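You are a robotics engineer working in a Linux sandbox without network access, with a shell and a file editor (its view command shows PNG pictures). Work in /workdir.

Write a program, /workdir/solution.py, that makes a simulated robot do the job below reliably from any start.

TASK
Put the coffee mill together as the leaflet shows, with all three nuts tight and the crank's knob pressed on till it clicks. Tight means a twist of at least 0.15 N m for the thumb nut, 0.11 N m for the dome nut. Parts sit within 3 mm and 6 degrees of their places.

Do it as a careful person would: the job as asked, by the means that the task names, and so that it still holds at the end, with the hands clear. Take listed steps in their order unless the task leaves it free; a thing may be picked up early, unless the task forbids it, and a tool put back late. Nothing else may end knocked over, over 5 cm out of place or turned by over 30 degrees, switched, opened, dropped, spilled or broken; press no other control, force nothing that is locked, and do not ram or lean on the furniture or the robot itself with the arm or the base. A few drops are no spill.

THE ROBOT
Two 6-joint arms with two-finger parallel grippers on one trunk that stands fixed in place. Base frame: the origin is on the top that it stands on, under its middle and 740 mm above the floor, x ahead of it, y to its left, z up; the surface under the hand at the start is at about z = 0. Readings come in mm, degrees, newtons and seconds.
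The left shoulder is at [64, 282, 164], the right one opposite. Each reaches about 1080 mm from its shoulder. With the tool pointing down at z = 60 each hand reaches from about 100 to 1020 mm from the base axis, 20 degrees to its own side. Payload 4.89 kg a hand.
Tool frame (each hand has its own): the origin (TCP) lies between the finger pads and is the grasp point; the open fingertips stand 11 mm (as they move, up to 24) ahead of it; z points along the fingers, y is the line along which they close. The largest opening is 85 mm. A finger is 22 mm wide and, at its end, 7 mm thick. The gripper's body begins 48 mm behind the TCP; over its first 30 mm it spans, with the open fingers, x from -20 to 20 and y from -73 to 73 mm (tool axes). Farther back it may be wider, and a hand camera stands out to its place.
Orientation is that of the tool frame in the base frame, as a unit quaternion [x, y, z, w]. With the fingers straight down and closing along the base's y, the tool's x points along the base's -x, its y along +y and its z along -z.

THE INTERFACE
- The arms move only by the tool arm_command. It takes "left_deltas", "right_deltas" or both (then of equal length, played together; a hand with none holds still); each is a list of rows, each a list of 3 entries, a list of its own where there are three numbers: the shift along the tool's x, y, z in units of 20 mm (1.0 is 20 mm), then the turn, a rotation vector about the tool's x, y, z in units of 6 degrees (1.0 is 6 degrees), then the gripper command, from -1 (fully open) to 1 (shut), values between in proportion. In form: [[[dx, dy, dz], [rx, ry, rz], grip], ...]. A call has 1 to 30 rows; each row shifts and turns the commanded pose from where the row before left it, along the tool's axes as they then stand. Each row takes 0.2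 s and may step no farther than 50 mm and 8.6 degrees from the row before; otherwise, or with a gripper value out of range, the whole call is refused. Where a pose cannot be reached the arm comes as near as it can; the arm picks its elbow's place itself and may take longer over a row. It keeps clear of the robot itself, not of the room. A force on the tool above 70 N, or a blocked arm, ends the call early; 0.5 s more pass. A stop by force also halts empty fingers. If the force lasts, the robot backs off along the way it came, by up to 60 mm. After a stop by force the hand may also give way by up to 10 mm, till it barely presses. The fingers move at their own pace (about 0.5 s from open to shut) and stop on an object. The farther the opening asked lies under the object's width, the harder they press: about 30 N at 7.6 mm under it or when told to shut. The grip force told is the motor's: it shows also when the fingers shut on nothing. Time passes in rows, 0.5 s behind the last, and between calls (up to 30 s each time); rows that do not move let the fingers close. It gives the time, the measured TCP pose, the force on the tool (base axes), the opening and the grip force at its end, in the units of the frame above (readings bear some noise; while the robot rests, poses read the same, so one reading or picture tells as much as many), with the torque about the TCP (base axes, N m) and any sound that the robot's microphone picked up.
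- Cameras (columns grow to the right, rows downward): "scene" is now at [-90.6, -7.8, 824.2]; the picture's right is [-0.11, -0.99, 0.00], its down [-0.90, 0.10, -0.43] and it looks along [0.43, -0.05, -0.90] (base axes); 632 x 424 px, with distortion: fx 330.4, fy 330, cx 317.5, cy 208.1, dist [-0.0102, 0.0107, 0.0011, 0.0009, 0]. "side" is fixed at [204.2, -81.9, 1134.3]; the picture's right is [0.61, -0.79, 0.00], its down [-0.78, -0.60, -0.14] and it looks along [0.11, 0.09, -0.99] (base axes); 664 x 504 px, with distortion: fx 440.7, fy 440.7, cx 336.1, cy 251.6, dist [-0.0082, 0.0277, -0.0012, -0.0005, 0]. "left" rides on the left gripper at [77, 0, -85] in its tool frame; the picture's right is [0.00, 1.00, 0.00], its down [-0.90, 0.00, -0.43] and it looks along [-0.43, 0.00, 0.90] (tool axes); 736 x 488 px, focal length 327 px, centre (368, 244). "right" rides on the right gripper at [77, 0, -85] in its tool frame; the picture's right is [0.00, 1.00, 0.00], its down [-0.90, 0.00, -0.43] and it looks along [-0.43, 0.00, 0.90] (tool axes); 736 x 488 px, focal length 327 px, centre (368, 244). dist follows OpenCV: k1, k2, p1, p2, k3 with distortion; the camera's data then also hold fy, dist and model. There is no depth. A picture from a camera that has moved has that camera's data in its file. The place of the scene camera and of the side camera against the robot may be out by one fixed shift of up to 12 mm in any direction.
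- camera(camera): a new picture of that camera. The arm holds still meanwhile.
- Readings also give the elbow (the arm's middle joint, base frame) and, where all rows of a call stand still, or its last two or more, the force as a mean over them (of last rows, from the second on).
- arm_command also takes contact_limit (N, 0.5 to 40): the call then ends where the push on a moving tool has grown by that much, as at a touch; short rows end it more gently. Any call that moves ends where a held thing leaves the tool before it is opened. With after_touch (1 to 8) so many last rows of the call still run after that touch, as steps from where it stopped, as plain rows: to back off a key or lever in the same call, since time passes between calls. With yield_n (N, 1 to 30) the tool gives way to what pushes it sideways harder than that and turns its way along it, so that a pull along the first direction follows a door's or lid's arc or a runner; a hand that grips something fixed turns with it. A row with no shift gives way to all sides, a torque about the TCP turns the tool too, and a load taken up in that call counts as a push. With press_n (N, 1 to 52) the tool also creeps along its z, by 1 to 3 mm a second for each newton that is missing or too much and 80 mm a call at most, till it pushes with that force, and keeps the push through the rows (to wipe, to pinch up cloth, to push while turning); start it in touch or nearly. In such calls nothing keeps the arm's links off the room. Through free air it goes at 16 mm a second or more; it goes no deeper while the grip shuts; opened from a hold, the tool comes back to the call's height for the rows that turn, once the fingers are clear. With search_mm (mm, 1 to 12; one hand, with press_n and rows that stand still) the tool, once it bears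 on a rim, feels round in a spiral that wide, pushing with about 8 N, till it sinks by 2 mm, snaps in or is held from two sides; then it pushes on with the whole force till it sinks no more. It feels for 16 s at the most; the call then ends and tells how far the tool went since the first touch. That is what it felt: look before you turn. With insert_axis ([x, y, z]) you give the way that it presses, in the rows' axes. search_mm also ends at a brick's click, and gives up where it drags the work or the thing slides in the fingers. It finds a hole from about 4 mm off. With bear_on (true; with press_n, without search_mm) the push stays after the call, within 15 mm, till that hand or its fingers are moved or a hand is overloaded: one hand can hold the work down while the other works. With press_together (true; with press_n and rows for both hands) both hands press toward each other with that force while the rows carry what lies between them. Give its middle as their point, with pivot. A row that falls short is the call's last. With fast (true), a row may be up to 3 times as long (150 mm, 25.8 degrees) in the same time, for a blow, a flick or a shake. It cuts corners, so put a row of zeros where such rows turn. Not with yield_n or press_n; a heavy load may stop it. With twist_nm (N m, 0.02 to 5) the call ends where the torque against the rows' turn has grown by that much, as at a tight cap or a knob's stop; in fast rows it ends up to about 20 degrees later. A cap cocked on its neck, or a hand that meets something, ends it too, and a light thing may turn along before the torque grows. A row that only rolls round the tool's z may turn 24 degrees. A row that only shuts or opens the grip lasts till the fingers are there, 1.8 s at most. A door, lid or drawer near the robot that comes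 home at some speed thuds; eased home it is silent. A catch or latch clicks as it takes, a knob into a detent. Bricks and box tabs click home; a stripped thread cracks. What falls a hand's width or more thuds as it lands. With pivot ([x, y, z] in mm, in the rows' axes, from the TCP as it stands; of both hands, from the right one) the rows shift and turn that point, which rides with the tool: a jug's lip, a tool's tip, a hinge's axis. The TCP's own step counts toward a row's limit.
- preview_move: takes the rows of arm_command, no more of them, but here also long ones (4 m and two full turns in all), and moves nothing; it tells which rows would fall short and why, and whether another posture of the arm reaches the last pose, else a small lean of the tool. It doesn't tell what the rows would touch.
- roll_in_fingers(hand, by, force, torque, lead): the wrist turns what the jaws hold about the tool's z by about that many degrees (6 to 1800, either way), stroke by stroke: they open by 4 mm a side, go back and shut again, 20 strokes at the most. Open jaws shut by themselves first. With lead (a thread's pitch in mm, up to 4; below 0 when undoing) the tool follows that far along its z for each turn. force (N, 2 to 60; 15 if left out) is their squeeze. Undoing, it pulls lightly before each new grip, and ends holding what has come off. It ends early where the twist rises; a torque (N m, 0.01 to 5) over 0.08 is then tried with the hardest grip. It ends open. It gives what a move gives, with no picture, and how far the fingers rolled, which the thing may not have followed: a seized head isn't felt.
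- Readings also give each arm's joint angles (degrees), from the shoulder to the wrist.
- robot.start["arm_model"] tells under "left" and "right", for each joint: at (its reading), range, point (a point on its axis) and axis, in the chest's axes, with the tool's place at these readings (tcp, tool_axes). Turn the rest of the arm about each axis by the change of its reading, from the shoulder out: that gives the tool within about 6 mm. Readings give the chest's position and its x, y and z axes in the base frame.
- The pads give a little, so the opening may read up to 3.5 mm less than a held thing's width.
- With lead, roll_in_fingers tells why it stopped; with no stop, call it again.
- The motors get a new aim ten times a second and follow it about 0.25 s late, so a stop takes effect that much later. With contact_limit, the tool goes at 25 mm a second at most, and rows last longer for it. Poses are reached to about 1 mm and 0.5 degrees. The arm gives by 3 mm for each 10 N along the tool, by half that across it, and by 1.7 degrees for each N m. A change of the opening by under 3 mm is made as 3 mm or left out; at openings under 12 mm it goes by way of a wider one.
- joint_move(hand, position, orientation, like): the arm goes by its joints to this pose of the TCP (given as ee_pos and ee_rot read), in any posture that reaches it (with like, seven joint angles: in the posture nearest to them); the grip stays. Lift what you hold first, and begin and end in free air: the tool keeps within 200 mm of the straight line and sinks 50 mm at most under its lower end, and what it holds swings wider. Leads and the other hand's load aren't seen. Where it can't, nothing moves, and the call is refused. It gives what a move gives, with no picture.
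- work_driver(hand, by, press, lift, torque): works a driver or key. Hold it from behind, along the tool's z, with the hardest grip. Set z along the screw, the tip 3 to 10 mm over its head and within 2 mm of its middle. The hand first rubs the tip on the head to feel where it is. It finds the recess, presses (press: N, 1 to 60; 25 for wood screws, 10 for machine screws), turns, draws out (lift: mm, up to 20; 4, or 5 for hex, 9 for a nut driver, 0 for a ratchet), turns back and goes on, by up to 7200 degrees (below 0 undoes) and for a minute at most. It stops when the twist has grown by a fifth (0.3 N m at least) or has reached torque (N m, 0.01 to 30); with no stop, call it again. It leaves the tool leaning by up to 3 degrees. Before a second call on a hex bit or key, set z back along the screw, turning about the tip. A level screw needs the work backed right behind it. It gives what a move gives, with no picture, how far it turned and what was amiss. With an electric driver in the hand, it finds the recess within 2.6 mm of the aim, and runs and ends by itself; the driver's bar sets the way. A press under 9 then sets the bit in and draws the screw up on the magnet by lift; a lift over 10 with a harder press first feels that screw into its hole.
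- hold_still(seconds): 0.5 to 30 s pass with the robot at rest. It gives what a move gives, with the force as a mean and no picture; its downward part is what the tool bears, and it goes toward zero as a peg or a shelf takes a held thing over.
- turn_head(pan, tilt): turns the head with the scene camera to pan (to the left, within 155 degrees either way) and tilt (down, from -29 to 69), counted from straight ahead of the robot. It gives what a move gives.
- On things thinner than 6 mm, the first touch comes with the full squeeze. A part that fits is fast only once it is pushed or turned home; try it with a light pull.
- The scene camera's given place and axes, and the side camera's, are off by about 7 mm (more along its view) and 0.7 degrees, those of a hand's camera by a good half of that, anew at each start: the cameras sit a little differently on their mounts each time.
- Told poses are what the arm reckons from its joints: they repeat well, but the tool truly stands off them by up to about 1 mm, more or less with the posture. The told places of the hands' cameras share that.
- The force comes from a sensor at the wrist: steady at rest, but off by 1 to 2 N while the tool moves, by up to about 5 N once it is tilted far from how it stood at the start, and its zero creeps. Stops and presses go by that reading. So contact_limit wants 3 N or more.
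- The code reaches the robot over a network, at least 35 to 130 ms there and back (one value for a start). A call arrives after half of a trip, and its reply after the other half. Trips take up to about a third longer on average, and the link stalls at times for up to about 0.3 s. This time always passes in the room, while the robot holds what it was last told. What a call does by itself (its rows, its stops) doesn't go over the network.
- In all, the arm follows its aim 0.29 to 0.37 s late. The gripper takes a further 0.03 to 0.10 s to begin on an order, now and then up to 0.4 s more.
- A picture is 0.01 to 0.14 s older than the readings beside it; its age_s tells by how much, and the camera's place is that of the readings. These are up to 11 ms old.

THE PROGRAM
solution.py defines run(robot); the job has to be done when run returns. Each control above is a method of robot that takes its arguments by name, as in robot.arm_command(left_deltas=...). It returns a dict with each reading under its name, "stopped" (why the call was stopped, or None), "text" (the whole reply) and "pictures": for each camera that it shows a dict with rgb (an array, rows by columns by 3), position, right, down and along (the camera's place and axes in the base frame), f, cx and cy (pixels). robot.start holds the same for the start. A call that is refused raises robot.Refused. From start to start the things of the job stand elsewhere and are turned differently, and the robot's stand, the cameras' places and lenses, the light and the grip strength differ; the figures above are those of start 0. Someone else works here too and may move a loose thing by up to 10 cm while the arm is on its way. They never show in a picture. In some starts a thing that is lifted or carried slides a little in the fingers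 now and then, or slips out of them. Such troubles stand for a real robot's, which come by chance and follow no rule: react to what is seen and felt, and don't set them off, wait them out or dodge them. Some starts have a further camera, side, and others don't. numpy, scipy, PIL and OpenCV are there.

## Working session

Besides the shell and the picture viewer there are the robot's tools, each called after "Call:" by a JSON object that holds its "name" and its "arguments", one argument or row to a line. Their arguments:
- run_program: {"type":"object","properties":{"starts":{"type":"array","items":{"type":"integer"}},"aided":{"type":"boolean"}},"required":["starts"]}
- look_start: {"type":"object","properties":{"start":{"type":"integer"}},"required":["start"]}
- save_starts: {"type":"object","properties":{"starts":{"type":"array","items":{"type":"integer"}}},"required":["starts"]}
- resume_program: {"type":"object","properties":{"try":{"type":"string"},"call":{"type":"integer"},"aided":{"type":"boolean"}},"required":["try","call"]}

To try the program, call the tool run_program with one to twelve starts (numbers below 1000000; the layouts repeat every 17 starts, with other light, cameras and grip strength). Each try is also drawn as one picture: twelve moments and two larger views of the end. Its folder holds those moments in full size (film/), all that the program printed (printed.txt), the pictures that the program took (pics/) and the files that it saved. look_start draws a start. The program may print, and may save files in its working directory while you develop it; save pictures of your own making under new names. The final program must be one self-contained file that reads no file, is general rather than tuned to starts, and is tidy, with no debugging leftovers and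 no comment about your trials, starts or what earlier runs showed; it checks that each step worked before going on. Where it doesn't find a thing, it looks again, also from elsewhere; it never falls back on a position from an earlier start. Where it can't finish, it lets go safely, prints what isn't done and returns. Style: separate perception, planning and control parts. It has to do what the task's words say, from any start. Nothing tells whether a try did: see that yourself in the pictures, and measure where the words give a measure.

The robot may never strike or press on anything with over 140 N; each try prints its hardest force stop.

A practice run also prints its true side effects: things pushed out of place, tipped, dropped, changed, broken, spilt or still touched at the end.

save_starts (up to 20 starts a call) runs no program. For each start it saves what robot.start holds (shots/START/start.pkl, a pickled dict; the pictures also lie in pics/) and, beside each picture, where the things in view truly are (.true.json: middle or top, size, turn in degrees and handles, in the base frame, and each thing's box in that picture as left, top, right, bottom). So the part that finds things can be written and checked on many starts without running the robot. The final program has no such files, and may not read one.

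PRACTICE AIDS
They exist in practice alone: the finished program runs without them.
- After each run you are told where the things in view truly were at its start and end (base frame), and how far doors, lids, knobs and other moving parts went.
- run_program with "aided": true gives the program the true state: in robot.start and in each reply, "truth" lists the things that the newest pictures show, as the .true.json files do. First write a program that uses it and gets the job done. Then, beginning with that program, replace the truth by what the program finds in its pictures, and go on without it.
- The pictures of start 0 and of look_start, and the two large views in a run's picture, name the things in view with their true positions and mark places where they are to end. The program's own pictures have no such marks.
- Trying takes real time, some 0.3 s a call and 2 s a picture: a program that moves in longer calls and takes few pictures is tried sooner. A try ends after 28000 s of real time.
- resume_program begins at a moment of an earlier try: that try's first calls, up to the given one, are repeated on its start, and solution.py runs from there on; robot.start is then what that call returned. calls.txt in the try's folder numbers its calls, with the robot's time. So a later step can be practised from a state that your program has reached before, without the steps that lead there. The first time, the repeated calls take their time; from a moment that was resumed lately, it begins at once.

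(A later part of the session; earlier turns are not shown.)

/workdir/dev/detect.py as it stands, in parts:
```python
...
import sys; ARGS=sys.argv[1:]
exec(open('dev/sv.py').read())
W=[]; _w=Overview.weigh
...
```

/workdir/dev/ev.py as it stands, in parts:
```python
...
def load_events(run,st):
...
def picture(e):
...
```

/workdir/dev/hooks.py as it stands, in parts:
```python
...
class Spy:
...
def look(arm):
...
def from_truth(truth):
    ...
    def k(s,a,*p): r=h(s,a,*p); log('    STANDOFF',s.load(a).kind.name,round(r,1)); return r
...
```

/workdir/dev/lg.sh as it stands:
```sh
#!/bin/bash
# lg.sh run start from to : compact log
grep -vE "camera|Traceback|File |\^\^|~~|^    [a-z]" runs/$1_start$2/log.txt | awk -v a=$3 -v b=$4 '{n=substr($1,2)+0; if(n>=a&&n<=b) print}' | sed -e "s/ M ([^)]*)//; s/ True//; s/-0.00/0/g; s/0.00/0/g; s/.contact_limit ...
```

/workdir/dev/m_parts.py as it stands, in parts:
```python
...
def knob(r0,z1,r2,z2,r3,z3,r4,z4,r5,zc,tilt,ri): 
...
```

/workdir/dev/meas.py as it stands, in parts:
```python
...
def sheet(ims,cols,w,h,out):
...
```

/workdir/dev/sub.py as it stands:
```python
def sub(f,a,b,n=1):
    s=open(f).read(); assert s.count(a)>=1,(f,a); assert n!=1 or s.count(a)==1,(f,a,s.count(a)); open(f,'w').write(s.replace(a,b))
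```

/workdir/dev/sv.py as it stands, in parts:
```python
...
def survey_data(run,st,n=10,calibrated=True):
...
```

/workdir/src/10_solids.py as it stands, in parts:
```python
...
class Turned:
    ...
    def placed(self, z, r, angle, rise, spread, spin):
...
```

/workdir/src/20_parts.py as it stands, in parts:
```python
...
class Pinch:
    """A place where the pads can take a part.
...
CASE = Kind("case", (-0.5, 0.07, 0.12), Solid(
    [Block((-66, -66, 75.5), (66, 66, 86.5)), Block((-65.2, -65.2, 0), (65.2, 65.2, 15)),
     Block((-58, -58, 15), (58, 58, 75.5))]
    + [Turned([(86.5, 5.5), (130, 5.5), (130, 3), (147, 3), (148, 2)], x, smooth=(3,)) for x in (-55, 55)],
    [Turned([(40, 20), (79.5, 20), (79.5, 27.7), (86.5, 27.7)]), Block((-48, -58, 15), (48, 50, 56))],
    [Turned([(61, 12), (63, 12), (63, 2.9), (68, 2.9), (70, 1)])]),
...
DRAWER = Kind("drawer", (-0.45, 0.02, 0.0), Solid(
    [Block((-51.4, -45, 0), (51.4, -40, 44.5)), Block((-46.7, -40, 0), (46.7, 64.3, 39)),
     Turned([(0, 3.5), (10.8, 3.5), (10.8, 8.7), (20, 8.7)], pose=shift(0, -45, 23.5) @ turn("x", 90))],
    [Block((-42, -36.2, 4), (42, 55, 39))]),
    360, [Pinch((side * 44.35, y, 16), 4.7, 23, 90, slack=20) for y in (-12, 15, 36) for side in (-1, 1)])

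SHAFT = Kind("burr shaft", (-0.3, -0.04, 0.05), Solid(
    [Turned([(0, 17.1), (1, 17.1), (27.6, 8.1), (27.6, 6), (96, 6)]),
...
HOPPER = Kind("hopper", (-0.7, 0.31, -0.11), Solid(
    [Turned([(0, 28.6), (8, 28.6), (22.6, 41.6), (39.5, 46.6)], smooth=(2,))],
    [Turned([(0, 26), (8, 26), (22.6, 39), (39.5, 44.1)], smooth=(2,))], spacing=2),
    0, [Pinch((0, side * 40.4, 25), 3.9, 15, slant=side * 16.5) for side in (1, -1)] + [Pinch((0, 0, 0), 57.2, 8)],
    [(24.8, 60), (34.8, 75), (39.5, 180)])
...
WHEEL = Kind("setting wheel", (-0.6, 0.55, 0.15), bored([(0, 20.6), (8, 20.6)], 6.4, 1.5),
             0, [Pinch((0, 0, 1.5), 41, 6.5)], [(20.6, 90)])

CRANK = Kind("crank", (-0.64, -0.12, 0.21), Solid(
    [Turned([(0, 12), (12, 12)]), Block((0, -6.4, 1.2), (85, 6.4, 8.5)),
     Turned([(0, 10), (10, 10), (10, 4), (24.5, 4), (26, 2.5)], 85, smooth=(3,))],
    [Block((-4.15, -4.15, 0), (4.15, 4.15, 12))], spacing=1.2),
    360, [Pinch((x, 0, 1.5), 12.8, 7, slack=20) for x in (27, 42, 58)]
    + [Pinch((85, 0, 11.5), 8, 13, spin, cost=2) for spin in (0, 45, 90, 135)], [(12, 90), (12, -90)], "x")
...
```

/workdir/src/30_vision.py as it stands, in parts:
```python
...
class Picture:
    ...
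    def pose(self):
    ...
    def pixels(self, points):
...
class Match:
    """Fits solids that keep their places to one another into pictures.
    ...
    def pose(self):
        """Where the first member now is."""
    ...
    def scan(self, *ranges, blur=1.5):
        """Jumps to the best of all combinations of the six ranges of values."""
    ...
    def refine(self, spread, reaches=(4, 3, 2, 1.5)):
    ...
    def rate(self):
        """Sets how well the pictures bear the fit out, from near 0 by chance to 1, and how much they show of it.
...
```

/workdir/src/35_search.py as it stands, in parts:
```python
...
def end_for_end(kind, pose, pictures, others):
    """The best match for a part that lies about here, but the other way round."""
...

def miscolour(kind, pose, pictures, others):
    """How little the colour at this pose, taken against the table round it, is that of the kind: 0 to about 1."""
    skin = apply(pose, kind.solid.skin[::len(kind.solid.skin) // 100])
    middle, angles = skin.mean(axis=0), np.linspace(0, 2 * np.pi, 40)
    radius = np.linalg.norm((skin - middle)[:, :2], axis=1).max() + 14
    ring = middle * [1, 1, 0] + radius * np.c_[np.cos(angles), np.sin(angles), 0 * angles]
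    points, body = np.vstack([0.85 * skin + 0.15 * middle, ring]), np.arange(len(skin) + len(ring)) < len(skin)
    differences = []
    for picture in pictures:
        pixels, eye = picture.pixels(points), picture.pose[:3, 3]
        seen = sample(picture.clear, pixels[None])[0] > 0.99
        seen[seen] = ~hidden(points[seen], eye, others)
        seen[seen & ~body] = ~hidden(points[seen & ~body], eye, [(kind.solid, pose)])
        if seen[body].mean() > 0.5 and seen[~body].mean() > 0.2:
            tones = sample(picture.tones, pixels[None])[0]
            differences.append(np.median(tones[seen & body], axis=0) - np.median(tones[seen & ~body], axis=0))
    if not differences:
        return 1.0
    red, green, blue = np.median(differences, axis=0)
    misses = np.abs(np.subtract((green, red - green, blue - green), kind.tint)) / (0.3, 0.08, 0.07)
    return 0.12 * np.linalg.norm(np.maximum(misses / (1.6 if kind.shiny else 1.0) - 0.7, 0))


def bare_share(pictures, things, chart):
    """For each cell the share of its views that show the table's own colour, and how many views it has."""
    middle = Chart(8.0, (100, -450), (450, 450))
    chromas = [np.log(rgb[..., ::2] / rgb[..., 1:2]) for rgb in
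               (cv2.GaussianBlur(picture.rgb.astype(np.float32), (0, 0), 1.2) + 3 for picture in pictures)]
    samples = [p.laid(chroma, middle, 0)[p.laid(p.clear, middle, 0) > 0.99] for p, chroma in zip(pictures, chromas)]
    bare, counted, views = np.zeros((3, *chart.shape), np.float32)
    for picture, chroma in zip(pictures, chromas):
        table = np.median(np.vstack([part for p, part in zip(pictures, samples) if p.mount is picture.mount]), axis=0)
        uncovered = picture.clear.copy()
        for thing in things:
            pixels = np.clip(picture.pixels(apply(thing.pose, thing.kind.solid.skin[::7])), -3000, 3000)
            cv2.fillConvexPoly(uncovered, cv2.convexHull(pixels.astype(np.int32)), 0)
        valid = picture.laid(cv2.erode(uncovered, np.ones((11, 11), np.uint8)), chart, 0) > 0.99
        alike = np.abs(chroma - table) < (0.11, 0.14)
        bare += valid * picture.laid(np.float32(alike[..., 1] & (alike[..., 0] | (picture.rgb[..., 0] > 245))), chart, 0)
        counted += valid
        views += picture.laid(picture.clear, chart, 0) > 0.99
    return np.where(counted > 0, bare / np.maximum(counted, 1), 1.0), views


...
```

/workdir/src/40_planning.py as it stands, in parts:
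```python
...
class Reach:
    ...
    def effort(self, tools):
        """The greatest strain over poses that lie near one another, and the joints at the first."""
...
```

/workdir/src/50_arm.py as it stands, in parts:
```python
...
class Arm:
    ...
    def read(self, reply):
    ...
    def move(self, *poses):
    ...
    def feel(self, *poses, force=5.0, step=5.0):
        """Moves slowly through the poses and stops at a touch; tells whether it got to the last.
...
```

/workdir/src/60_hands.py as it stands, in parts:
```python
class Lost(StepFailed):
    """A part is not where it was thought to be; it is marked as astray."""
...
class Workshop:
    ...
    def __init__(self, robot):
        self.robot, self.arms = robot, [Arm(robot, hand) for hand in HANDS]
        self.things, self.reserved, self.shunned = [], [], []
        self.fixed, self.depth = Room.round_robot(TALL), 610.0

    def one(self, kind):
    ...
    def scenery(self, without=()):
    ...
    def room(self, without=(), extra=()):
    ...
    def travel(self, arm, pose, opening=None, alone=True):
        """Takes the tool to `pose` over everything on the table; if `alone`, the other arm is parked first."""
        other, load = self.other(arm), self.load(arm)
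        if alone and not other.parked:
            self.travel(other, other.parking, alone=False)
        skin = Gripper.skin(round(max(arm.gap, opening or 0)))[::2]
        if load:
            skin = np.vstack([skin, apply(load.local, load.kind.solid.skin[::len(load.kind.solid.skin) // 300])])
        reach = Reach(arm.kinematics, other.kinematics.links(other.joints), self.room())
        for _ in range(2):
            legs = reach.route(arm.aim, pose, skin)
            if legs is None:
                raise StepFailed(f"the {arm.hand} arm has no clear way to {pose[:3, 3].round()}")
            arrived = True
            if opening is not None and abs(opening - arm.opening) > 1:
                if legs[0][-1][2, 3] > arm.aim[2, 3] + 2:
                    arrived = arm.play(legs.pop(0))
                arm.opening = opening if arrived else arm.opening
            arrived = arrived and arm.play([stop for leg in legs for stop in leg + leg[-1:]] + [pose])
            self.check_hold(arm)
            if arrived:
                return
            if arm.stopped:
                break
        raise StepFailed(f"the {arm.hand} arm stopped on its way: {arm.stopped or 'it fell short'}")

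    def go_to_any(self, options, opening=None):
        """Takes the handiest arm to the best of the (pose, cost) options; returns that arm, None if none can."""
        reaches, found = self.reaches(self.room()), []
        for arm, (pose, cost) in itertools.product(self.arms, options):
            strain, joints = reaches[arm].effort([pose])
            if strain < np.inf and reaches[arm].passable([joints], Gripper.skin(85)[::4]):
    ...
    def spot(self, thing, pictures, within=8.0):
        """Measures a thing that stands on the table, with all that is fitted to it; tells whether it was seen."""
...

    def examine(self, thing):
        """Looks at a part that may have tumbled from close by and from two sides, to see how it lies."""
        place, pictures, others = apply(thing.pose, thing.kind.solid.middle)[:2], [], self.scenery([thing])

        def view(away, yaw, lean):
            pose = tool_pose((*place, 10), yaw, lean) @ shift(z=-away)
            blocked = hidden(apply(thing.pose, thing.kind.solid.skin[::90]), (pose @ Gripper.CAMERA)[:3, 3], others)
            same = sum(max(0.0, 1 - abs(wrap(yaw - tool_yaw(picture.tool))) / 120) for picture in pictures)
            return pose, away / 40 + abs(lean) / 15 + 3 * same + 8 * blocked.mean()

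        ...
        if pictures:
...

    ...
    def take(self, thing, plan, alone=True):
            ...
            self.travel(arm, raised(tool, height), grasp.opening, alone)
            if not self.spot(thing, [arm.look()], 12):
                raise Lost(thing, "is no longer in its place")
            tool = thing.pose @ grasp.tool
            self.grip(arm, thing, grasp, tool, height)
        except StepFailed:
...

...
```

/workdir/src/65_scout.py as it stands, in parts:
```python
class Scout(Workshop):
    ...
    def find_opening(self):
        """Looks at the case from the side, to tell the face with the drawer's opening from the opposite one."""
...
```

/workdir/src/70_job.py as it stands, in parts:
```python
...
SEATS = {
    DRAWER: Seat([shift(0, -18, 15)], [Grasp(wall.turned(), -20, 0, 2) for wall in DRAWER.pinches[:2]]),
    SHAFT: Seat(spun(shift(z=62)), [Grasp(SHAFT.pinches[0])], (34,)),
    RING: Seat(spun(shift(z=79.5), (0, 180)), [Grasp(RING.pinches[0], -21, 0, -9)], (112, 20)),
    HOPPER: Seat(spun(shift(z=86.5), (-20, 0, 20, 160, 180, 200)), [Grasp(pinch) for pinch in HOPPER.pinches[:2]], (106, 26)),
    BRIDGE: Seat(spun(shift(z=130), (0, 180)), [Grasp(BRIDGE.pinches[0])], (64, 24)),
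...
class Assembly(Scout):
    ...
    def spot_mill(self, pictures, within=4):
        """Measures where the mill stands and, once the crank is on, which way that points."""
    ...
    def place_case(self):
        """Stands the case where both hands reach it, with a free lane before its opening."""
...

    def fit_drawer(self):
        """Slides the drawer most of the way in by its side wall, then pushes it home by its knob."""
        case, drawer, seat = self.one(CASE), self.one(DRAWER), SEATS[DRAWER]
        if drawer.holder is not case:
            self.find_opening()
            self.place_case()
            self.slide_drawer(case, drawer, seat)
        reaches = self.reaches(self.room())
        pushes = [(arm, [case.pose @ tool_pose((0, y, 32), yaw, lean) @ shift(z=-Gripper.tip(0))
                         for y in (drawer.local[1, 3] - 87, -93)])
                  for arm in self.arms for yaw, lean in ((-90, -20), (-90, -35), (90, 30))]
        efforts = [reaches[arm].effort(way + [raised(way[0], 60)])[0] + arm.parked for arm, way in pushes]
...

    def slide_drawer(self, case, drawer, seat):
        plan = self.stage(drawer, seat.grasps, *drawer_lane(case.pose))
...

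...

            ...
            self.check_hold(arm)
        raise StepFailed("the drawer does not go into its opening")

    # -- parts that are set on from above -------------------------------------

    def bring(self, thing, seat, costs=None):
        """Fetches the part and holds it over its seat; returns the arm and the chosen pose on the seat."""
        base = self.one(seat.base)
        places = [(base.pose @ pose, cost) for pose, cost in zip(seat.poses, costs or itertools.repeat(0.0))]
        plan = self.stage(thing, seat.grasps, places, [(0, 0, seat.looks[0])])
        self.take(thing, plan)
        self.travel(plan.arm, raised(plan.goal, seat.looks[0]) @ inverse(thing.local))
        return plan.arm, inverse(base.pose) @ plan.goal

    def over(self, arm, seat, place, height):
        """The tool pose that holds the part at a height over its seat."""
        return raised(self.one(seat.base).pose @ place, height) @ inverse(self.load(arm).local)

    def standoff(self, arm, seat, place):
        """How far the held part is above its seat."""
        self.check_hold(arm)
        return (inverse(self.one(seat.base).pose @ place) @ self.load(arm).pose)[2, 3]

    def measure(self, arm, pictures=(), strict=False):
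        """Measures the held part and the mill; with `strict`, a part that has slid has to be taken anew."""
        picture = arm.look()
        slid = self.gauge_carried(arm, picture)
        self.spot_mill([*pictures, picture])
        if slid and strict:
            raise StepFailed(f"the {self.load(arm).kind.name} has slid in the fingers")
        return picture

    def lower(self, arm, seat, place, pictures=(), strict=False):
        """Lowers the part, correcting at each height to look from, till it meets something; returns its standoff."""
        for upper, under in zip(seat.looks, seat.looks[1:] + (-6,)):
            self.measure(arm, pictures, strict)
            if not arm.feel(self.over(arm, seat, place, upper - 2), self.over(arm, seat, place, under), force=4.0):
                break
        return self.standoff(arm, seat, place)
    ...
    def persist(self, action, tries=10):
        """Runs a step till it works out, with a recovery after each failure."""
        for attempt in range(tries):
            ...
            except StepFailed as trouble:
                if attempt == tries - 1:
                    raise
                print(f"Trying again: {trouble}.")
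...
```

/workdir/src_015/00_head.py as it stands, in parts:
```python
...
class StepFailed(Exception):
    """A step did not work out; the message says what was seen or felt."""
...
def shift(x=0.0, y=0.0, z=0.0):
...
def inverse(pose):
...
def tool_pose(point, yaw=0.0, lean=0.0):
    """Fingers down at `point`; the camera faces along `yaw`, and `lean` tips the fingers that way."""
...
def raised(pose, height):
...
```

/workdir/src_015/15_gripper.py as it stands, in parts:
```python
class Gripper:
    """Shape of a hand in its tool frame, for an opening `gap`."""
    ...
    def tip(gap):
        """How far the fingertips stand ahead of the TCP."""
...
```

```bash
cd /workdir && cat > /tmp/t4.py <<'EOF'
exec(open('dev/sv.py').read())
src=open('src/35_search.py').read(); src=src[src.index('def miscolour'):src.index('def bare_share')].replace("    if not differences:","    print(np.round([[g,r-g,b-g] for r,g,b in differences],2).tolist())\n    if not differences:"); exec(src)
ims=[]
for run,st,kind in (('018',107,WHEEL),('018',112,WHEEL),('018',110,HOPPER)):
    P,_,T=survey_data(run,st,12); TT=from_truth(T); t=[t for t in TT if t.kind is kind][0]
    print(st,kind.tint,miscolour(kind,t.pose,P,[]))
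    n=0
    for p in P:
        u=p.pixels(t.pose[:3,3][None])[0]
        if (u>50).all() and (u<p.size-50).all() and n<6:
            x,y=u.astype(int); ims.append(cv2.resize(p.rgb[y-50:y+50,x-50:x+50,::-1],(240,240))); n+=1
    ims+=[np.zeros((240,240,3),np.uint8)]*(6-n)
sheet(ims,6,240,240,'v/e.png')
EOF
python3 /tmp/t4.py
```

```text
[[-0.8199999928474426, 0.6899999976158142, 0.18000000715255737], [-0.3100000023841858, 0.25999999046325684, 0.15000000596046448], [-0.8100000023841858, 0.6800000071525574, 0.17000000178813934], [-0.3199999928474426, 0.2800000011920929, 0.14000000059604645], [-0.7599999904632568, 0.6299999952316284, 0.1599999964237213], [-0.3199999928474426, 0.2800000011920929, 0.15000000596046448], [-0.05999999865889549, 0.10999999940395355, 0.14000000059604645]]
107 (-0.6, 0.55, 0.15) 0.330192244775875
[[-0.8399999737739563, 0.5899999737739563, 0.1599999964237213], [-0.6000000238418579, 0.49000000953674316, 0.1599999964237213], [-0.7799999713897705, 0.6499999761581421, 0.17000000178813934], [-0.8600000143051147, 0.7300000190734863, 0.1599999964237213], [-0.8100000023841858, 0.6700000166893005, 0.1599999964237213], [-0.6000000238418579, 0.47999998927116394, 0.15000000596046448]]
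112 (-0.6, 0.55, 0.15) 0.08439008331298821
[[-0.4099999964237213, 0.20999999344348907, -0.07000000029802322], [-0.41999998688697815, 0.20999999344348907, -0.1599999964237213], [-0.6399999856948853, 0.25999999046325684, -0.05999999865889549], [-0.5, 0.18000000715255737, -0.15000000596046448], [-0.6700000166893005, 0.28999999165534973, -0.10000000149011612]]
110 (-0.7, 0.31, -0.11) 0.10961623764038086
```

View /workdir/v/e.png

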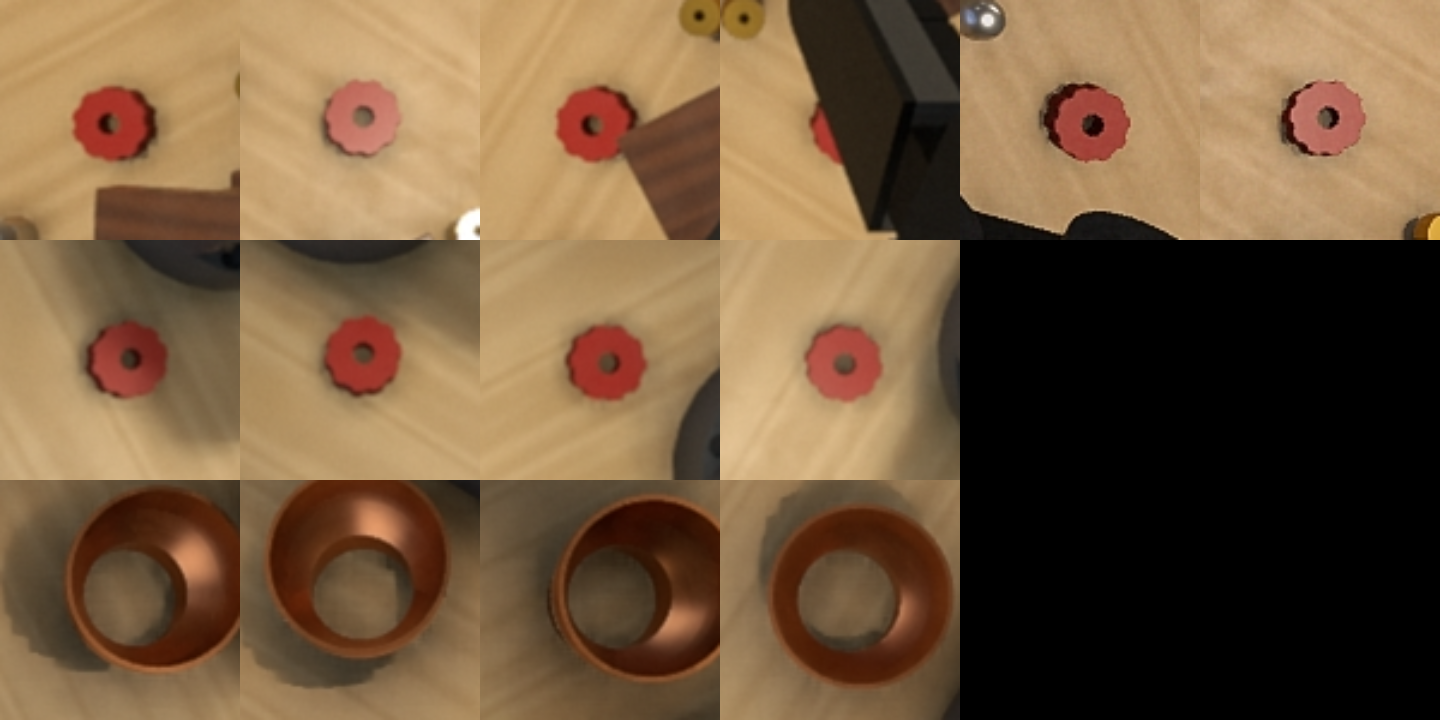

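```bash
cd /workdir && cat > /tmp/t5.py <<'EOF'
exec(open('dev/sv.py').read())
for D in sorted(glob.glob('runs/01[5-8]_start*')):
    run,st=D[5:8],int(D.split('start')[1])
    try: E=list(load_events(run,st).values())
    except Exception as x: continue
    out=[]
    for e in E:
        if 'after' not in e or e['gap']>3 : continue
        S={n:h for n,h,l in e['after']}
        if S.get('drawer')=='case' and S.get('burr shaft') is None:
            p=picture(e); it=placed(e); i=[k.name for k,_,_ in it].index('drawer'); others=[(k.solid,P) for j,(k,P,hh) in enumerate(it) if j!=i]
            P=it[0][1]@shift(0,-18,15)
            m=Match([(DRAWER.solid,P)],P,[p],others).scan(0,np.arange(-50,2.1,1.0),0,0,0,0).refine((0.5,2,0.5,0,0,0.5)).rate()
            out.append(f'@{e["call"]} out {-(inverse(P)@m.pose)[1,3]:.1f} s{m.support:.2f} m{m.merit:.2f} n{m.extent}')
    print(run,st,*out,sep=' | ',flush=True)
EOF
python3 /tmp/t5.py; dev/lg.sh 018 107 98 135 150
```

```text
015 | 29 | @149 out 0.7 s0.71 m0.66 n173
015 | 30 | @83 out 1.1 s0.65 m0.62 n179
015 | 31
015 | 38 | @72 out 2.0 s0.70 m0.63 n220
016 | 100
016 | 101
016 | 102
016 | 103
017 | 104 | @72 out 0.7 s0.67 m0.60 n174
017 | 106 | @100 out 0.8 s0.67 m0.64 n174
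017 | 115 | @73 out 1.1 s0.71 m0.72 n173
017 | 116 | @96 out 1.5 s0.65 m0.62 n180
018 | 105 | @63 out 1.0 s0.67 m0.62 n174
018 | 107 | @115 out 2.3 s0.62 m0.60 n220 | @117 out -0.0 s0.00 m0.00 n0 | @121 out 1.0 s0.53 m0.42 n147
018 | 108 | @60 out 34.7 s0.26 m0.27 n404 | @71 out -0.0 s0.00 m0.00 n0 | @76 out -0.0 s0.00 m0.00 n0 | @81 out -0.0 s0.00 m0.00 n0 | @86 out -0.0 s0.00 m0.00 n0 | @91 out -0.0 s0.00 m0.00 n0 | @94 out -0.0 s0.00 m0.00 n0 | @99 out -0.0 s0.00 m0.00 n0 | @102 out -0.0 s0.00 m0.00 n0
018 | 109 | @115 out 0.6 s0.70 m0.68 n175
018 | 110 | @86 out 1.3 s0.63 m0.59 n185
018 | 111 | @73 out 0.5 s0.76 m0.70 n171
018 | 112 | @72 out 1.9 s0.63 m0.59 n188
018 | 119 | @82 out 0.7 s0.70 m0.60 n174
[98 274s] hold r 0 {'seconds': 0.7} pos (418.4 -457.9 382.6) F (-0.4 -0.1 0.5) gap 65.1
[99 276s] r 7  pos (420.4 -459.9 380.6) F (-0.6 -0.2 0.2) gap 65.1
[100 281s] l 19  pos (126.2 204.8 87.9) F (-0.5 -1.3 0.7) gap 24.4
[101 281s]     spot drawer change (-0.30 0.34 0.07 0 0 -0.03) at (80.8 187.0 -0.4) sup 0.88/0.78
[102 285s] l 12 {cl: 8.0} pos (125.8 206.6 36.5) F (-0.9 -0.1 0.3) gap 24.4
[103 286s] l 1  pos (125.8 206.6 36.5) F (0.0 -0.1 1.5) gap 4.8
[104 286s]     gauge_gripped drawer None change (-0.18 -0.12 -0.06 0.01 0 -0.04) at (80.7 186.9 -0.2) sup 0.85/0.55
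[105 292s] l 21  pos (424.6 -144.1 57.9) F (0.3 -0.7 0.2) gap 4.8
[106 292s]     gauge_carried drawer False change (0.18 0.08 -0.21 0.02 -0.03 -0.06) at (376.0 -137.5 21.0) sup 0.86/0.56 0.85/0.56
[106 292s]     spot case change (-0.24 -2.08 0.34 0 0 0.85) at (339.4 -3.2 -0.4) sup 0.54/0.31
[107 293s] l 3 {cl: 5.0} pos (425.5 -138.7 52.5) F (-0.3 -1.0 -0.3) gap 4.8
[108 297s] l 16 {cl: 7.0} pos (404.1 -67.0 52.2) F (1.0 -1.2 -0.3) gap 4.8
[109 298s] l 1  pos (404.1 -67.0 52.3) F (-0.7 -1.2 0.9) gap 24.9
[110 300s] l 3  pos (407.1 -77.6 91.9) F (-0.5 -0.8 -0.2) gap 24.9
[111 301s] l 1  pos (406.8 -77.6 134.1) F (-0.9 -0.6 -0.4) gap 24.9
[112 303s] l 7  pos (382.8 -153.0 53.8) F (-0.7 -0.5 0.5) gap 0.0
[113 308s] l 19 {cl: 10.0} pos (367.7 -100.8 53.2) F (0.5 -0.5 0.2) gap 0.0
[114 309s] l 5  pos (383.3 -152.7 123.4) F (-1.1 -0.6 0.1) gap 0.0
[115 309s]     spot case change (0.10 3.04 -0.36 0 0 -1.05) at (339.5 -0.1 -0.8) sup 0.63/0.31
[115 309s] TROUBLE the drawer still stands 2 mm out
[115 309s] RECOVER
[116 313s] l 11  pos (339.6 -0.8 247.6) F (0.2 -0.8 0.1) gap 0.0
[117 313s]     spot case change (0.71 -0.58 -0.44 0 0 0.22) at (340.2 -0.7 -1.2) sup 0.79/1.00
[118 317s] l 11  pos (371.3 -113.1 51.7) F (-0.4 -0.2 0.2) gap 0.0
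[119 319s] l 6 {cl: 10.0} pos (366.9 -99.2 53.1) F (0.4 -4.2 0.4) gap 0.0
[120 320s] l 4  pos (370.7 -112.8 122.2) F (-0.2 -0.6 0.0) gap 0.0
[121 320s]     spot case change (-0.64 0.60 -0.07 0 0 -0.16) at (339.6 -0.1 -1.3) sup 0.76/0.67
[121 320s] CHECKPOINT drawer
[121 320s] TAKE burr shaft right cost 1.2 lean 0.0 touch 24.0 yaw 0>15 from (398 -382 -0) to (340 -0 61) cpu 118
[122 326s] l 22  pos (420.8 459.3 377.8) F (0.1 -0.7 -0.1) gap 0.0
[123 330s] r 12  pos (399.6 -383.0 160.7) F (0.1 -0.5 0.5) gap 34.3
[124 330s]     spot burr shaft change (-0.46 0.67 -0.01 0 0 0) at (398.0 -381.8 -0.1) sup 0.76/1.00
[125 334s] r 14 {cl: 8.0} pos (398.2 -381.9 96.1) F (-0.1 -0.2 0.4) gap 34.3
[126 335s] r 1  pos (398.1 -381.9 96.1) F (-0.3 -0.8 0.4) gap 12.1
[127 335s]     gauge_gripped burr shaft None change (0.56 -0.33 0 0 0 0) at (397.6 -382.8 0.1) sup 0.75/0.84
[128 340s] r 18  pos (341.0 0.0 188.8) F (0.0 -0.3 -1.2) gap 12.1
[129 340s]     gauge_carried burr shaft False change (-0.07 0.13 -0.12 0 0 0) at (340.4 -1.0 92.8) sup 0.69/0.84 0.70/0.84
[129 340s]     spot case change (-0.20 0.34 -0.40 0 0 -0.07) at (339.4 0.2 -1.7) sup 0.82/0.75
[130 343s] r 9 {cl: 4.0} pos (340.3 1.1 157.9) F (-0.3 -0.1 1.4) gap 12.1 | ROW 9 : touch
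[130 343s]     STANDOFF burr shaft 1.5
[131 344s] r 1  pos (340.3 1.1 157.8) F (-0.1 0.3 0.7) gap 34.1
[132 345s] r 3  pos (340.3 0.6 217.9) F (0.0 -0.4 0.1) gap 34.1
[133 345s]     spot case change (0.17 -0.02 -0.02 0 0 0.01) at (339.5 0.2 -1.7) sup 0.75/0.95
[133 345s]     LEAVE burr shaft sup 0.75/0.95 0.63/0.95
[133 345s] CHECKPOINT shaft
[133 345s] TAKE ring burr right cost 2.9 lean -21 touch 7.2 yaw 30>15 from (233 -343 0) to (340 0 78) cpu 119
[134 350s] r 15  pos (241.1 -337.8 69.6) F (0.2 0.3 0.0) gap 71.9
[135 350s]     spot ring burr change (0.26 1.16 -0.07 0 0 0) at (233.7 -341.6 -0.0) sup 0.71/1.00
```

```bash
cd /workdir && cat > /tmp/ed.py <<'EOF'
exec(open('dev/sub.py').read())
f='src/70_job.py'
s=open(f).read()
a=s.index('    def fit_drawer(self):'); b=s.index('    def slide_drawer(')
s=s[:a]+'''    def fit_drawer(self):
        """Slides the drawer most of the way in by its side wall, then pushes it home by its knob."""
        case, drawer = self.one(CASE), self.one(DRAWER)
        if drawer.holder is not case:
            self.find_opening()
            self.place_case()
            self.slide_drawer(case, drawer, SEATS[DRAWER])
        self.push_drawer(case, drawer, SEATS[DRAWER])
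        self.reserved = []

'''+s[b:]
s=s.replace('''        raise StepFailed("the drawer does not go into its opening")
''','''        raise StepFailed("the drawer does not go into its opening")

    def gauge_drawer(self, drawer, home, picture):
        """Measures how far the drawer stands out of the case."""
        self.spot_mill([picture], 6)
        steps = np.arange(-60, 3.1, 1.0) + (inverse(drawer.local) @ home)[1, 3]
        match = Match([(DRAWER.solid, drawer.pose)], drawer.pose, [picture], self.scenery([drawer]))
        if match.scan(0, steps, 0, 0, 0, 0).refine((0.5, 2, 0.5, 0, 0, 0.5)).rate().support < 0.35:
            raise Lost(drawer, "is not in the case")
        drawer.local = drawer.local @ shift(y=(inverse(drawer.pose) @ match.pose)[1, 3])
        return (inverse(drawer.local) @ home)[1, 3]

    def push_drawer(self, case, drawer, seat):
        def way(yaw, lean):
            start, end = (case.pose @ tool_pose((0, y, 32), yaw, lean) @ shift(z=-Gripper.tip(0))
                          for y in (drawer.local[1, 3] - 87, -90.5))
            return raised(start, 70), start, end

        reaches = self.reaches(self.room())
        pushes = [(reaches[arm].effort(way(*stance))[0] + arm.parked + cost, arm, stance)
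                  for arm in self.arms for cost, stance in enumerate([(-90, -20), (-90, -35), (90, 30)])]
        _, arm, stance = min(pushes, key=lambda push: push[0])
        self.travel(arm, way(*stance)[0], 0)
        self.gauge_drawer(drawer, seat.poses[0], arm.look())
        above, start, end = way(*stance)
        if not arm.feel(raised(start, 50), start, force=8.0):
            raise StepFailed("the fingers met something before the drawer")
        for _ in range(3):
            if arm.feel(end, force=10.0, step=3.0) or np.linalg.norm(arm.pose[:3, 3] - end[:3, 3]) < 5:
                break
        arm.move(shift(*case.pose[:3, 1] * -14) @ arm.aim, above)
        drawer.local = seat.poses[0]
        out = self.gauge_drawer(drawer, seat.poses[0], arm.look())
        if out > 2:
            raise StepFailed(f"the drawer still stands {out:.0f} mm out")
        drawer.local = seat.poses[0]
''')
open(f,'w').write(s)
sub(f,'''                if attempt == tries - 1:
''','''                if attempt == tries - 1 or self.bumps > 2:
''')
sub(f,'''"""Runs a step till it works out, with a recovery after each failure."""''','''"""Runs a step till it works out, with a recovery after each failure; gives up after three collisions."""''')
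f='src/60_hands.py'
sub(f,'''        self.things, self.reserved, self.shunned = [], [], []
''','''        self.things, self.reserved, self.shunned, self.bumps = [], [], [], 0
''')
sub(f,'''            if arm.stopped:
                break
        raise StepFailed(f"the {arm.hand} arm stopped on its way: {arm.stopped or 'it fell short'}")
''','''            if arm.stopped:
                self.bumps += 1
                loose = [thing for thing in self.things if thing.holder is None]
                if loose:
                    nearest = min(loose, key=lambda thing: np.linalg.norm((thing.pose - arm.pose)[:2, 3]))
                    raise Lost(nearest, f"may have been in the {arm.hand} arm's way")
                break
        raise StepFailed(f"the {arm.hand} arm stopped on its way: {arm.stopped or 'it fell short'}")
''')
sub(f,'''            if not self.spot(thing, [arm.look()], 12):
                raise Lost(thing, "is no longer in its place")
            tool = thing.pose @ grasp.tool
''','''            self.confirm(thing, arm.look())
            tool = thing.pose @ grasp.tool
''')
sub(f,'''    def examine(self, thing):''','''    def confirm(self, thing, picture):
        """Makes sure from close by that a part lies as it was thought to."""
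        if not self.spot(thing, [picture], 12):
            raise Lost(thing, "is no longer in its place")
        if thing.kind in (DRAWER, CRANK):
            others = self.scenery([thing])
            support = Match([(thing.kind.solid, thing.pose)], thing.pose, [picture], others).rate().support
            turned = end_for_end(thing.kind, thing.pose, [picture], others)
            if turned.support > support + 0.08:
                thing.local = turned.pose
                raise StepFailed(f"the {thing.kind.name} lies the other way round")

    def examine(self, thing):''')
sub('src/20_parts.py','''0, [Pinch((0, 0, 1.5), 41, 6.5)], [(20.6, 90)])''','''0, [Pinch((0, 0, 1.5), 41, 6.5)], [(20.6, 90)], shiny=True)''')
EOF
python3 /tmp/ed.py && ./build.sh dev/hooks.py dev/exp7.py; grep -h -E "stopped|ROW" runs/01[78]_*/log.txt | grep -v contact_limit | grep -v twist_nm | cut -c1-260 | head -20;  grep -E "TROUBLE|RECOVER|CHECKPOINT" runs/018_start111/log.txt runs/018_start112/log.txt | cut -c1-160
```

```text
2496 solution.py
[156 426s] roll r 0 {'by': 1800, 'force': 15, 'torque': 0.22, 'lead': 1.0} pos (313.7 -70.1 167.4) F (-0.1 0.1 0.0) M (-0.02 0.00 0.02) gap 34.4 | fingers rolled: 288.0 / strokes: 4 / stopped: the twist at the wrist rose to the torque asked for
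[189 536s] roll r 0 {'by': 1800, 'force': 15, 'torque': 0.22, 'lead': 1.0} pos (368.8 25.7 165.9) F (0.2 -0.5 0.0) M (0.07 0.04 0.01) gap 34.4 | fingers rolled: 0.0 / strokes: 2 / stopped: the twist at the wrist rose to the torque asked for
[298 805s] roll l 0 {'by': 1800, 'force': 15, 'torque': 0.17, 'lead': 1.0} pos (340.8 -21.8 194.1) F (0.0 0.2 0.0) M (-0.02 -0.04 -0.01) gap 39.1 | fingers rolled: 36.0 / strokes: 2 / stopped: the twist at the wrist rose to the torque asked for
[146 374s] arm_ r 3 {'press_n': 10, 'insert_axis': '(-0.00 0.28 0.96)', 'search_mm': 2} pos (270.4 -70.1 134.5) F (0.5 -0.2 1.1) M (0.08 0.02 -0.03) gap 5.7 | the right tool went since the first touch: [0.1, 1.2, -13.1] / stopped in row 3 (right hand): it sank
[192 513s] roll r 0 {'by': 1800, 'force': 15, 'torque': 0.22, 'lead': 1.0} pos (216.0 -51.0 168.4) F (0.2 -0.3 -0.1) M (0.05 0.01 -0.01) gap 34.4 | fingers rolled: 292.0 / strokes: 4 / stopped: the twist at the wrist rose to the torque asked for
[233 650s] roll l 0 {'by': 1800, 'force': 15, 'torque': 0.22, 'lead': 1.0} pos (255.0 -153.6 166.2) F (0.3 -0.5 0.0) M (0.04 0.06 0.01) gap 34.4 | fingers rolled: 318.0 / strokes: 4 / stopped: the twist at the wrist rose to the torque asked for
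[377 1004s] arm_ l 15  pos (447.5 421.3 342.8) F (-0.4 0.6 0.3) M (-0.09 -0.06 0.01) gap 0.0 | heard: thud / stopped in row 9 (left hand): the held thing left the tool; the commanded pose is now the measured one
[153 416s] roll r 0 {'by': 1800, 'force': 15, 'torque': 0.22, 'lead': 1.0} pos (248.0 -27.1 167.1) F (-0.1 0.2 0.3) M (-0.02 0.00 0.05) gap 34.4 | fingers rolled: 291.0 / strokes: 4 / stopped: the twist at the wrist rose to the torque asked for
[184 532s] roll r 0 {'by': 1800, 'force': 15, 'torque': 0.22, 'lead': 1.0} pos (351.8 -64.7 167.3) F (0.5 -0.3 -1.2) M (0.00 0.09 0.04) gap 34.4 | fingers rolled: 291.0 / strokes: 4 / stopped: the twist at the wrist rose to the torque asked for
[285 814s] roll l 0 {'by': 1800, 'force': 15, 'torque': 0.17, 'lead': 1.0} pos (300.4 -46.5 193.3) F (0.2 0.0 -0.1) M (-0.02 0.01 0.03) gap 37.7 | fingers rolled: 283.0 / strokes: 5 / stopped: the twist at the wrist rose to the torque asked for
[188 505s] roll l 0 {'by': 1800, 'force': 15, 'torque': 0.22, 'lead': 1.0} pos (331.8 32.1 168.2) F (-0.4 -0.6 0.1) M (0.07 -0.06 0.01) gap 34.3 | fingers rolled: 292.0 / strokes: 4 / stopped: the twist at the wrist rose to the torque asked for
[228 640s] roll l 0 {'by': 1800, 'force': 15, 'torque': 0.22, 'lead': 1.0} pos (221.9 35.8 168.6) F (0.2 0.1 -0.5) M (-0.02 0.02 -0.01) gap 34.3 | fingers rolled: 317.0 / strokes: 4 / stopped: the twist at the wrist rose to the torque asked for
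[343 913s] arm_ r 15  pos (446.9 -421.3 347.9) F (-0.1 -0.8 -1.2) M (0.08 0.01 -0.01) gap 0.0 | heard: thud / stopped in row 8 (right hand): the held thing left the tool; the commanded pose is now the measured one
[149 450s] roll l 0 {'by': 1800, 'force': 15, 'torque': 0.22, 'lead': 1.0} pos (339.3 -10.3 162.5) F (-0.3 -0.2 0.1) M (0.04 -0.04 0.01) gap 34.0 | fingers rolled: 962.0 / strokes: 7 / stopped: the twist at the wrist rose to the torque asked for
[185 568s] roll l 0 {'by': 1800, 'force': 15, 'torque': 0.22, 'lead': 1.0} pos (355.7 99.0 163.4) F (-0.1 -0.9 -0.3) M (0.16 -0.01 0.01) gap 36.0 | fingers rolled: 27.0 / strokes: 2 / stopped: the twist at the wrist rose to the torque asked for
[272 802s] roll r 0 {'by': 1800, 'force': 15, 'torque': 0.17, 'lead': 1.0} pos (348.5 44.6 193.5) F (-0.7 -0.5 0.1) M (0.04 -0.09 -0.02) gap 39.3 | fingers rolled: 629.0 / strokes: 6 / stopped: the twist at the wrist rose to the torque asked for
[204 532s] roll r 0 {'by': 1800, 'force': 15, 'torque': 0.22, 'lead': 1.0} pos (393.0 16.0 162.4) F (-0.5 -0.5 0.3) M (0.06 -0.06 0.04) gap 36.1 | fingers rolled: 314.0 / strokes: 4 / stopped: the twist at the wrist rose to the torque asked for
[238 639s] roll r 0 {'by': 1800, 'force': 15, 'torque': 0.22, 'lead': 1.0} pos (288.5 -21.3 165.1) F (-0.4 -0.8 0.0) M (0.09 -0.03 0.04) gap 34.3 | fingers rolled: 8.0 / strokes: 2 / stopped: the twist at the wrist rose to the torque asked for
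[320 858s] roll l 0 {'by': 1800, 'force': 15, 'torque': 0.17, 'lead': 1.0} pos (341.4 5.0 195.2) F (-0.4 -0.8 0.8) M (0.11 -0.06 0.00) gap 38.1 | fingers rolled: 32.0 / strokes: 2 / stopped: the twist at the wrist rose to the torque asked for
[69 199s] arm_ l 11  pos (361.4 7.5 70.4) F (0.4 -0.8 2.6) M (-0.01 0.22 0.01) gap 0.0 | stops so far: 1, the hardest at 70 N / stopped in row 11 (left hand): the force on the tool passed its limit at 70 N (the readings are from after the stop); the commanded 
runs/018_start111/log.txt:[40 102s] CHECKPOINT parts
runs/018_start111/log.txt:[73 216s] CHECKPOINT drawer
runs/018_start111/log.txt:[84 234s] CHECKPOINT shaft
runs/018_start111/log.txt:[97 256s] CHECKPOINT burr
runs/018_start111/log.txt:[111 278s] CHECKPOINT hopper
runs/018_start111/log.txt:[111 278s] TROUBLE the right arm has no clear way to [499. 340.  65.]
runs/018_start111/log.txt:[111 278s] RECOVER
runs/018_start111/log.txt:[127 308s] CHECKPOINT bridge
runs/018_start111/log.txt:[163 420s] CHECKPOINT first
runs/018_start111/log.txt:[171 435s] TROUBLE the thumb nut has slid in the fingers
runs/018_start111/log.txt:[171 435s] RECOVER
runs/018_start111/log.txt:[211 569s] CHECKPOINT second
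runs/018_start111/log.txt:[222 587s] CHECKPOINT bush
runs/018_start111/log.txt:[242 622s] CHECKPOINT wheel
runs/018_start111/log.txt:[272 685s] CHECKPOINT crank
runs/018_start111/log.txt:[323 852s] CHECKPOINT dome
runs/018_start111/log.txt:[333 874s] CHECKPOINT shows2
runs/018_start111/log.txt:[361 944s] TROUBLE the knob has not stayed in its place
runs/018_start111/log.txt:[361 944s] RECOVER
runs/018_start111/log.txt:[399 1023s] CHECKPOINT knob
runs/018_start111/log.txt:[407 1036s] CHECKPOINT direction2
runs/018_start112/log.txt:[40 104s] CHECKPOINT parts
runs/018_start112/log.txt:[72 210s] CHECKPOINT drawer
runs/018_start112/log.txt:[83 227s] CHECKPOINT shaft
runs/018_start112/log.txt:[97 269s] CHECKPOINT burr
runs/018_start112/log.txt:[112 292s] CHECKPOINT hopper
runs/018_start112/log.txt:[126 314s] CHECKPOINT bridge
runs/018_start112/log.txt:[154 446s] CHECKPOINT first
runs/018_start112/log.txt:[164 465s] TROUBLE the thumb nut has slid in the fingers
runs/018_start112/log.txt:[164 465s] RECOVER
runs/018_start112/log.txt:[181 506s] TROUBLE the thumb nut has slid in the fingers
runs/018_start112/log.txt:[181 506s] RECOVER
runs/018_start112/log.txt:[197 549s] TROUBLE the thumb nut has slid in the fingers
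runs/018_start112/log.txt:[197 549s] RECOVER
runs/018_start112/log.txt:[213 588s] TROUBLE the thumb nut has slid in the fingers
runs/018_start112/log.txt:[213 588s] RECOVER
runs/018_start112/log.txt:[229 628s] TROUBLE the thumb nut has slid in the fingers
runs/018_start112/log.txt:[229 628s] RECOVER
runs/018_start112/log.txt:[234 650s] TROUBLE in recovery the thumb nut slipped out of the fingers
runs/018_start112/log.txt:[234 650s] RECOVER
runs/018_start112/log.txt:[278 802s] CHECKPOINT second
runs/018_start112/log.txt:[289 820s] CHECKPOINT bush
runs/018_start112/log.txt:[310 859s] CHECKPOINT wheel
runs/018_start112/log.txt:[339 922s] CHECKPOINT crank
runs/018_start112/log.txt:[392 1078s] CHECKPOINT dome
runs/018_start112/log.txt:[401 1101s] CHECKPOINT shows2
runs/018_start112/log.txt:[435 1163s] CHECKPOINT knob
runs/018_start112/log.txt:[435 1163s] CHECKPOINT direction2
```

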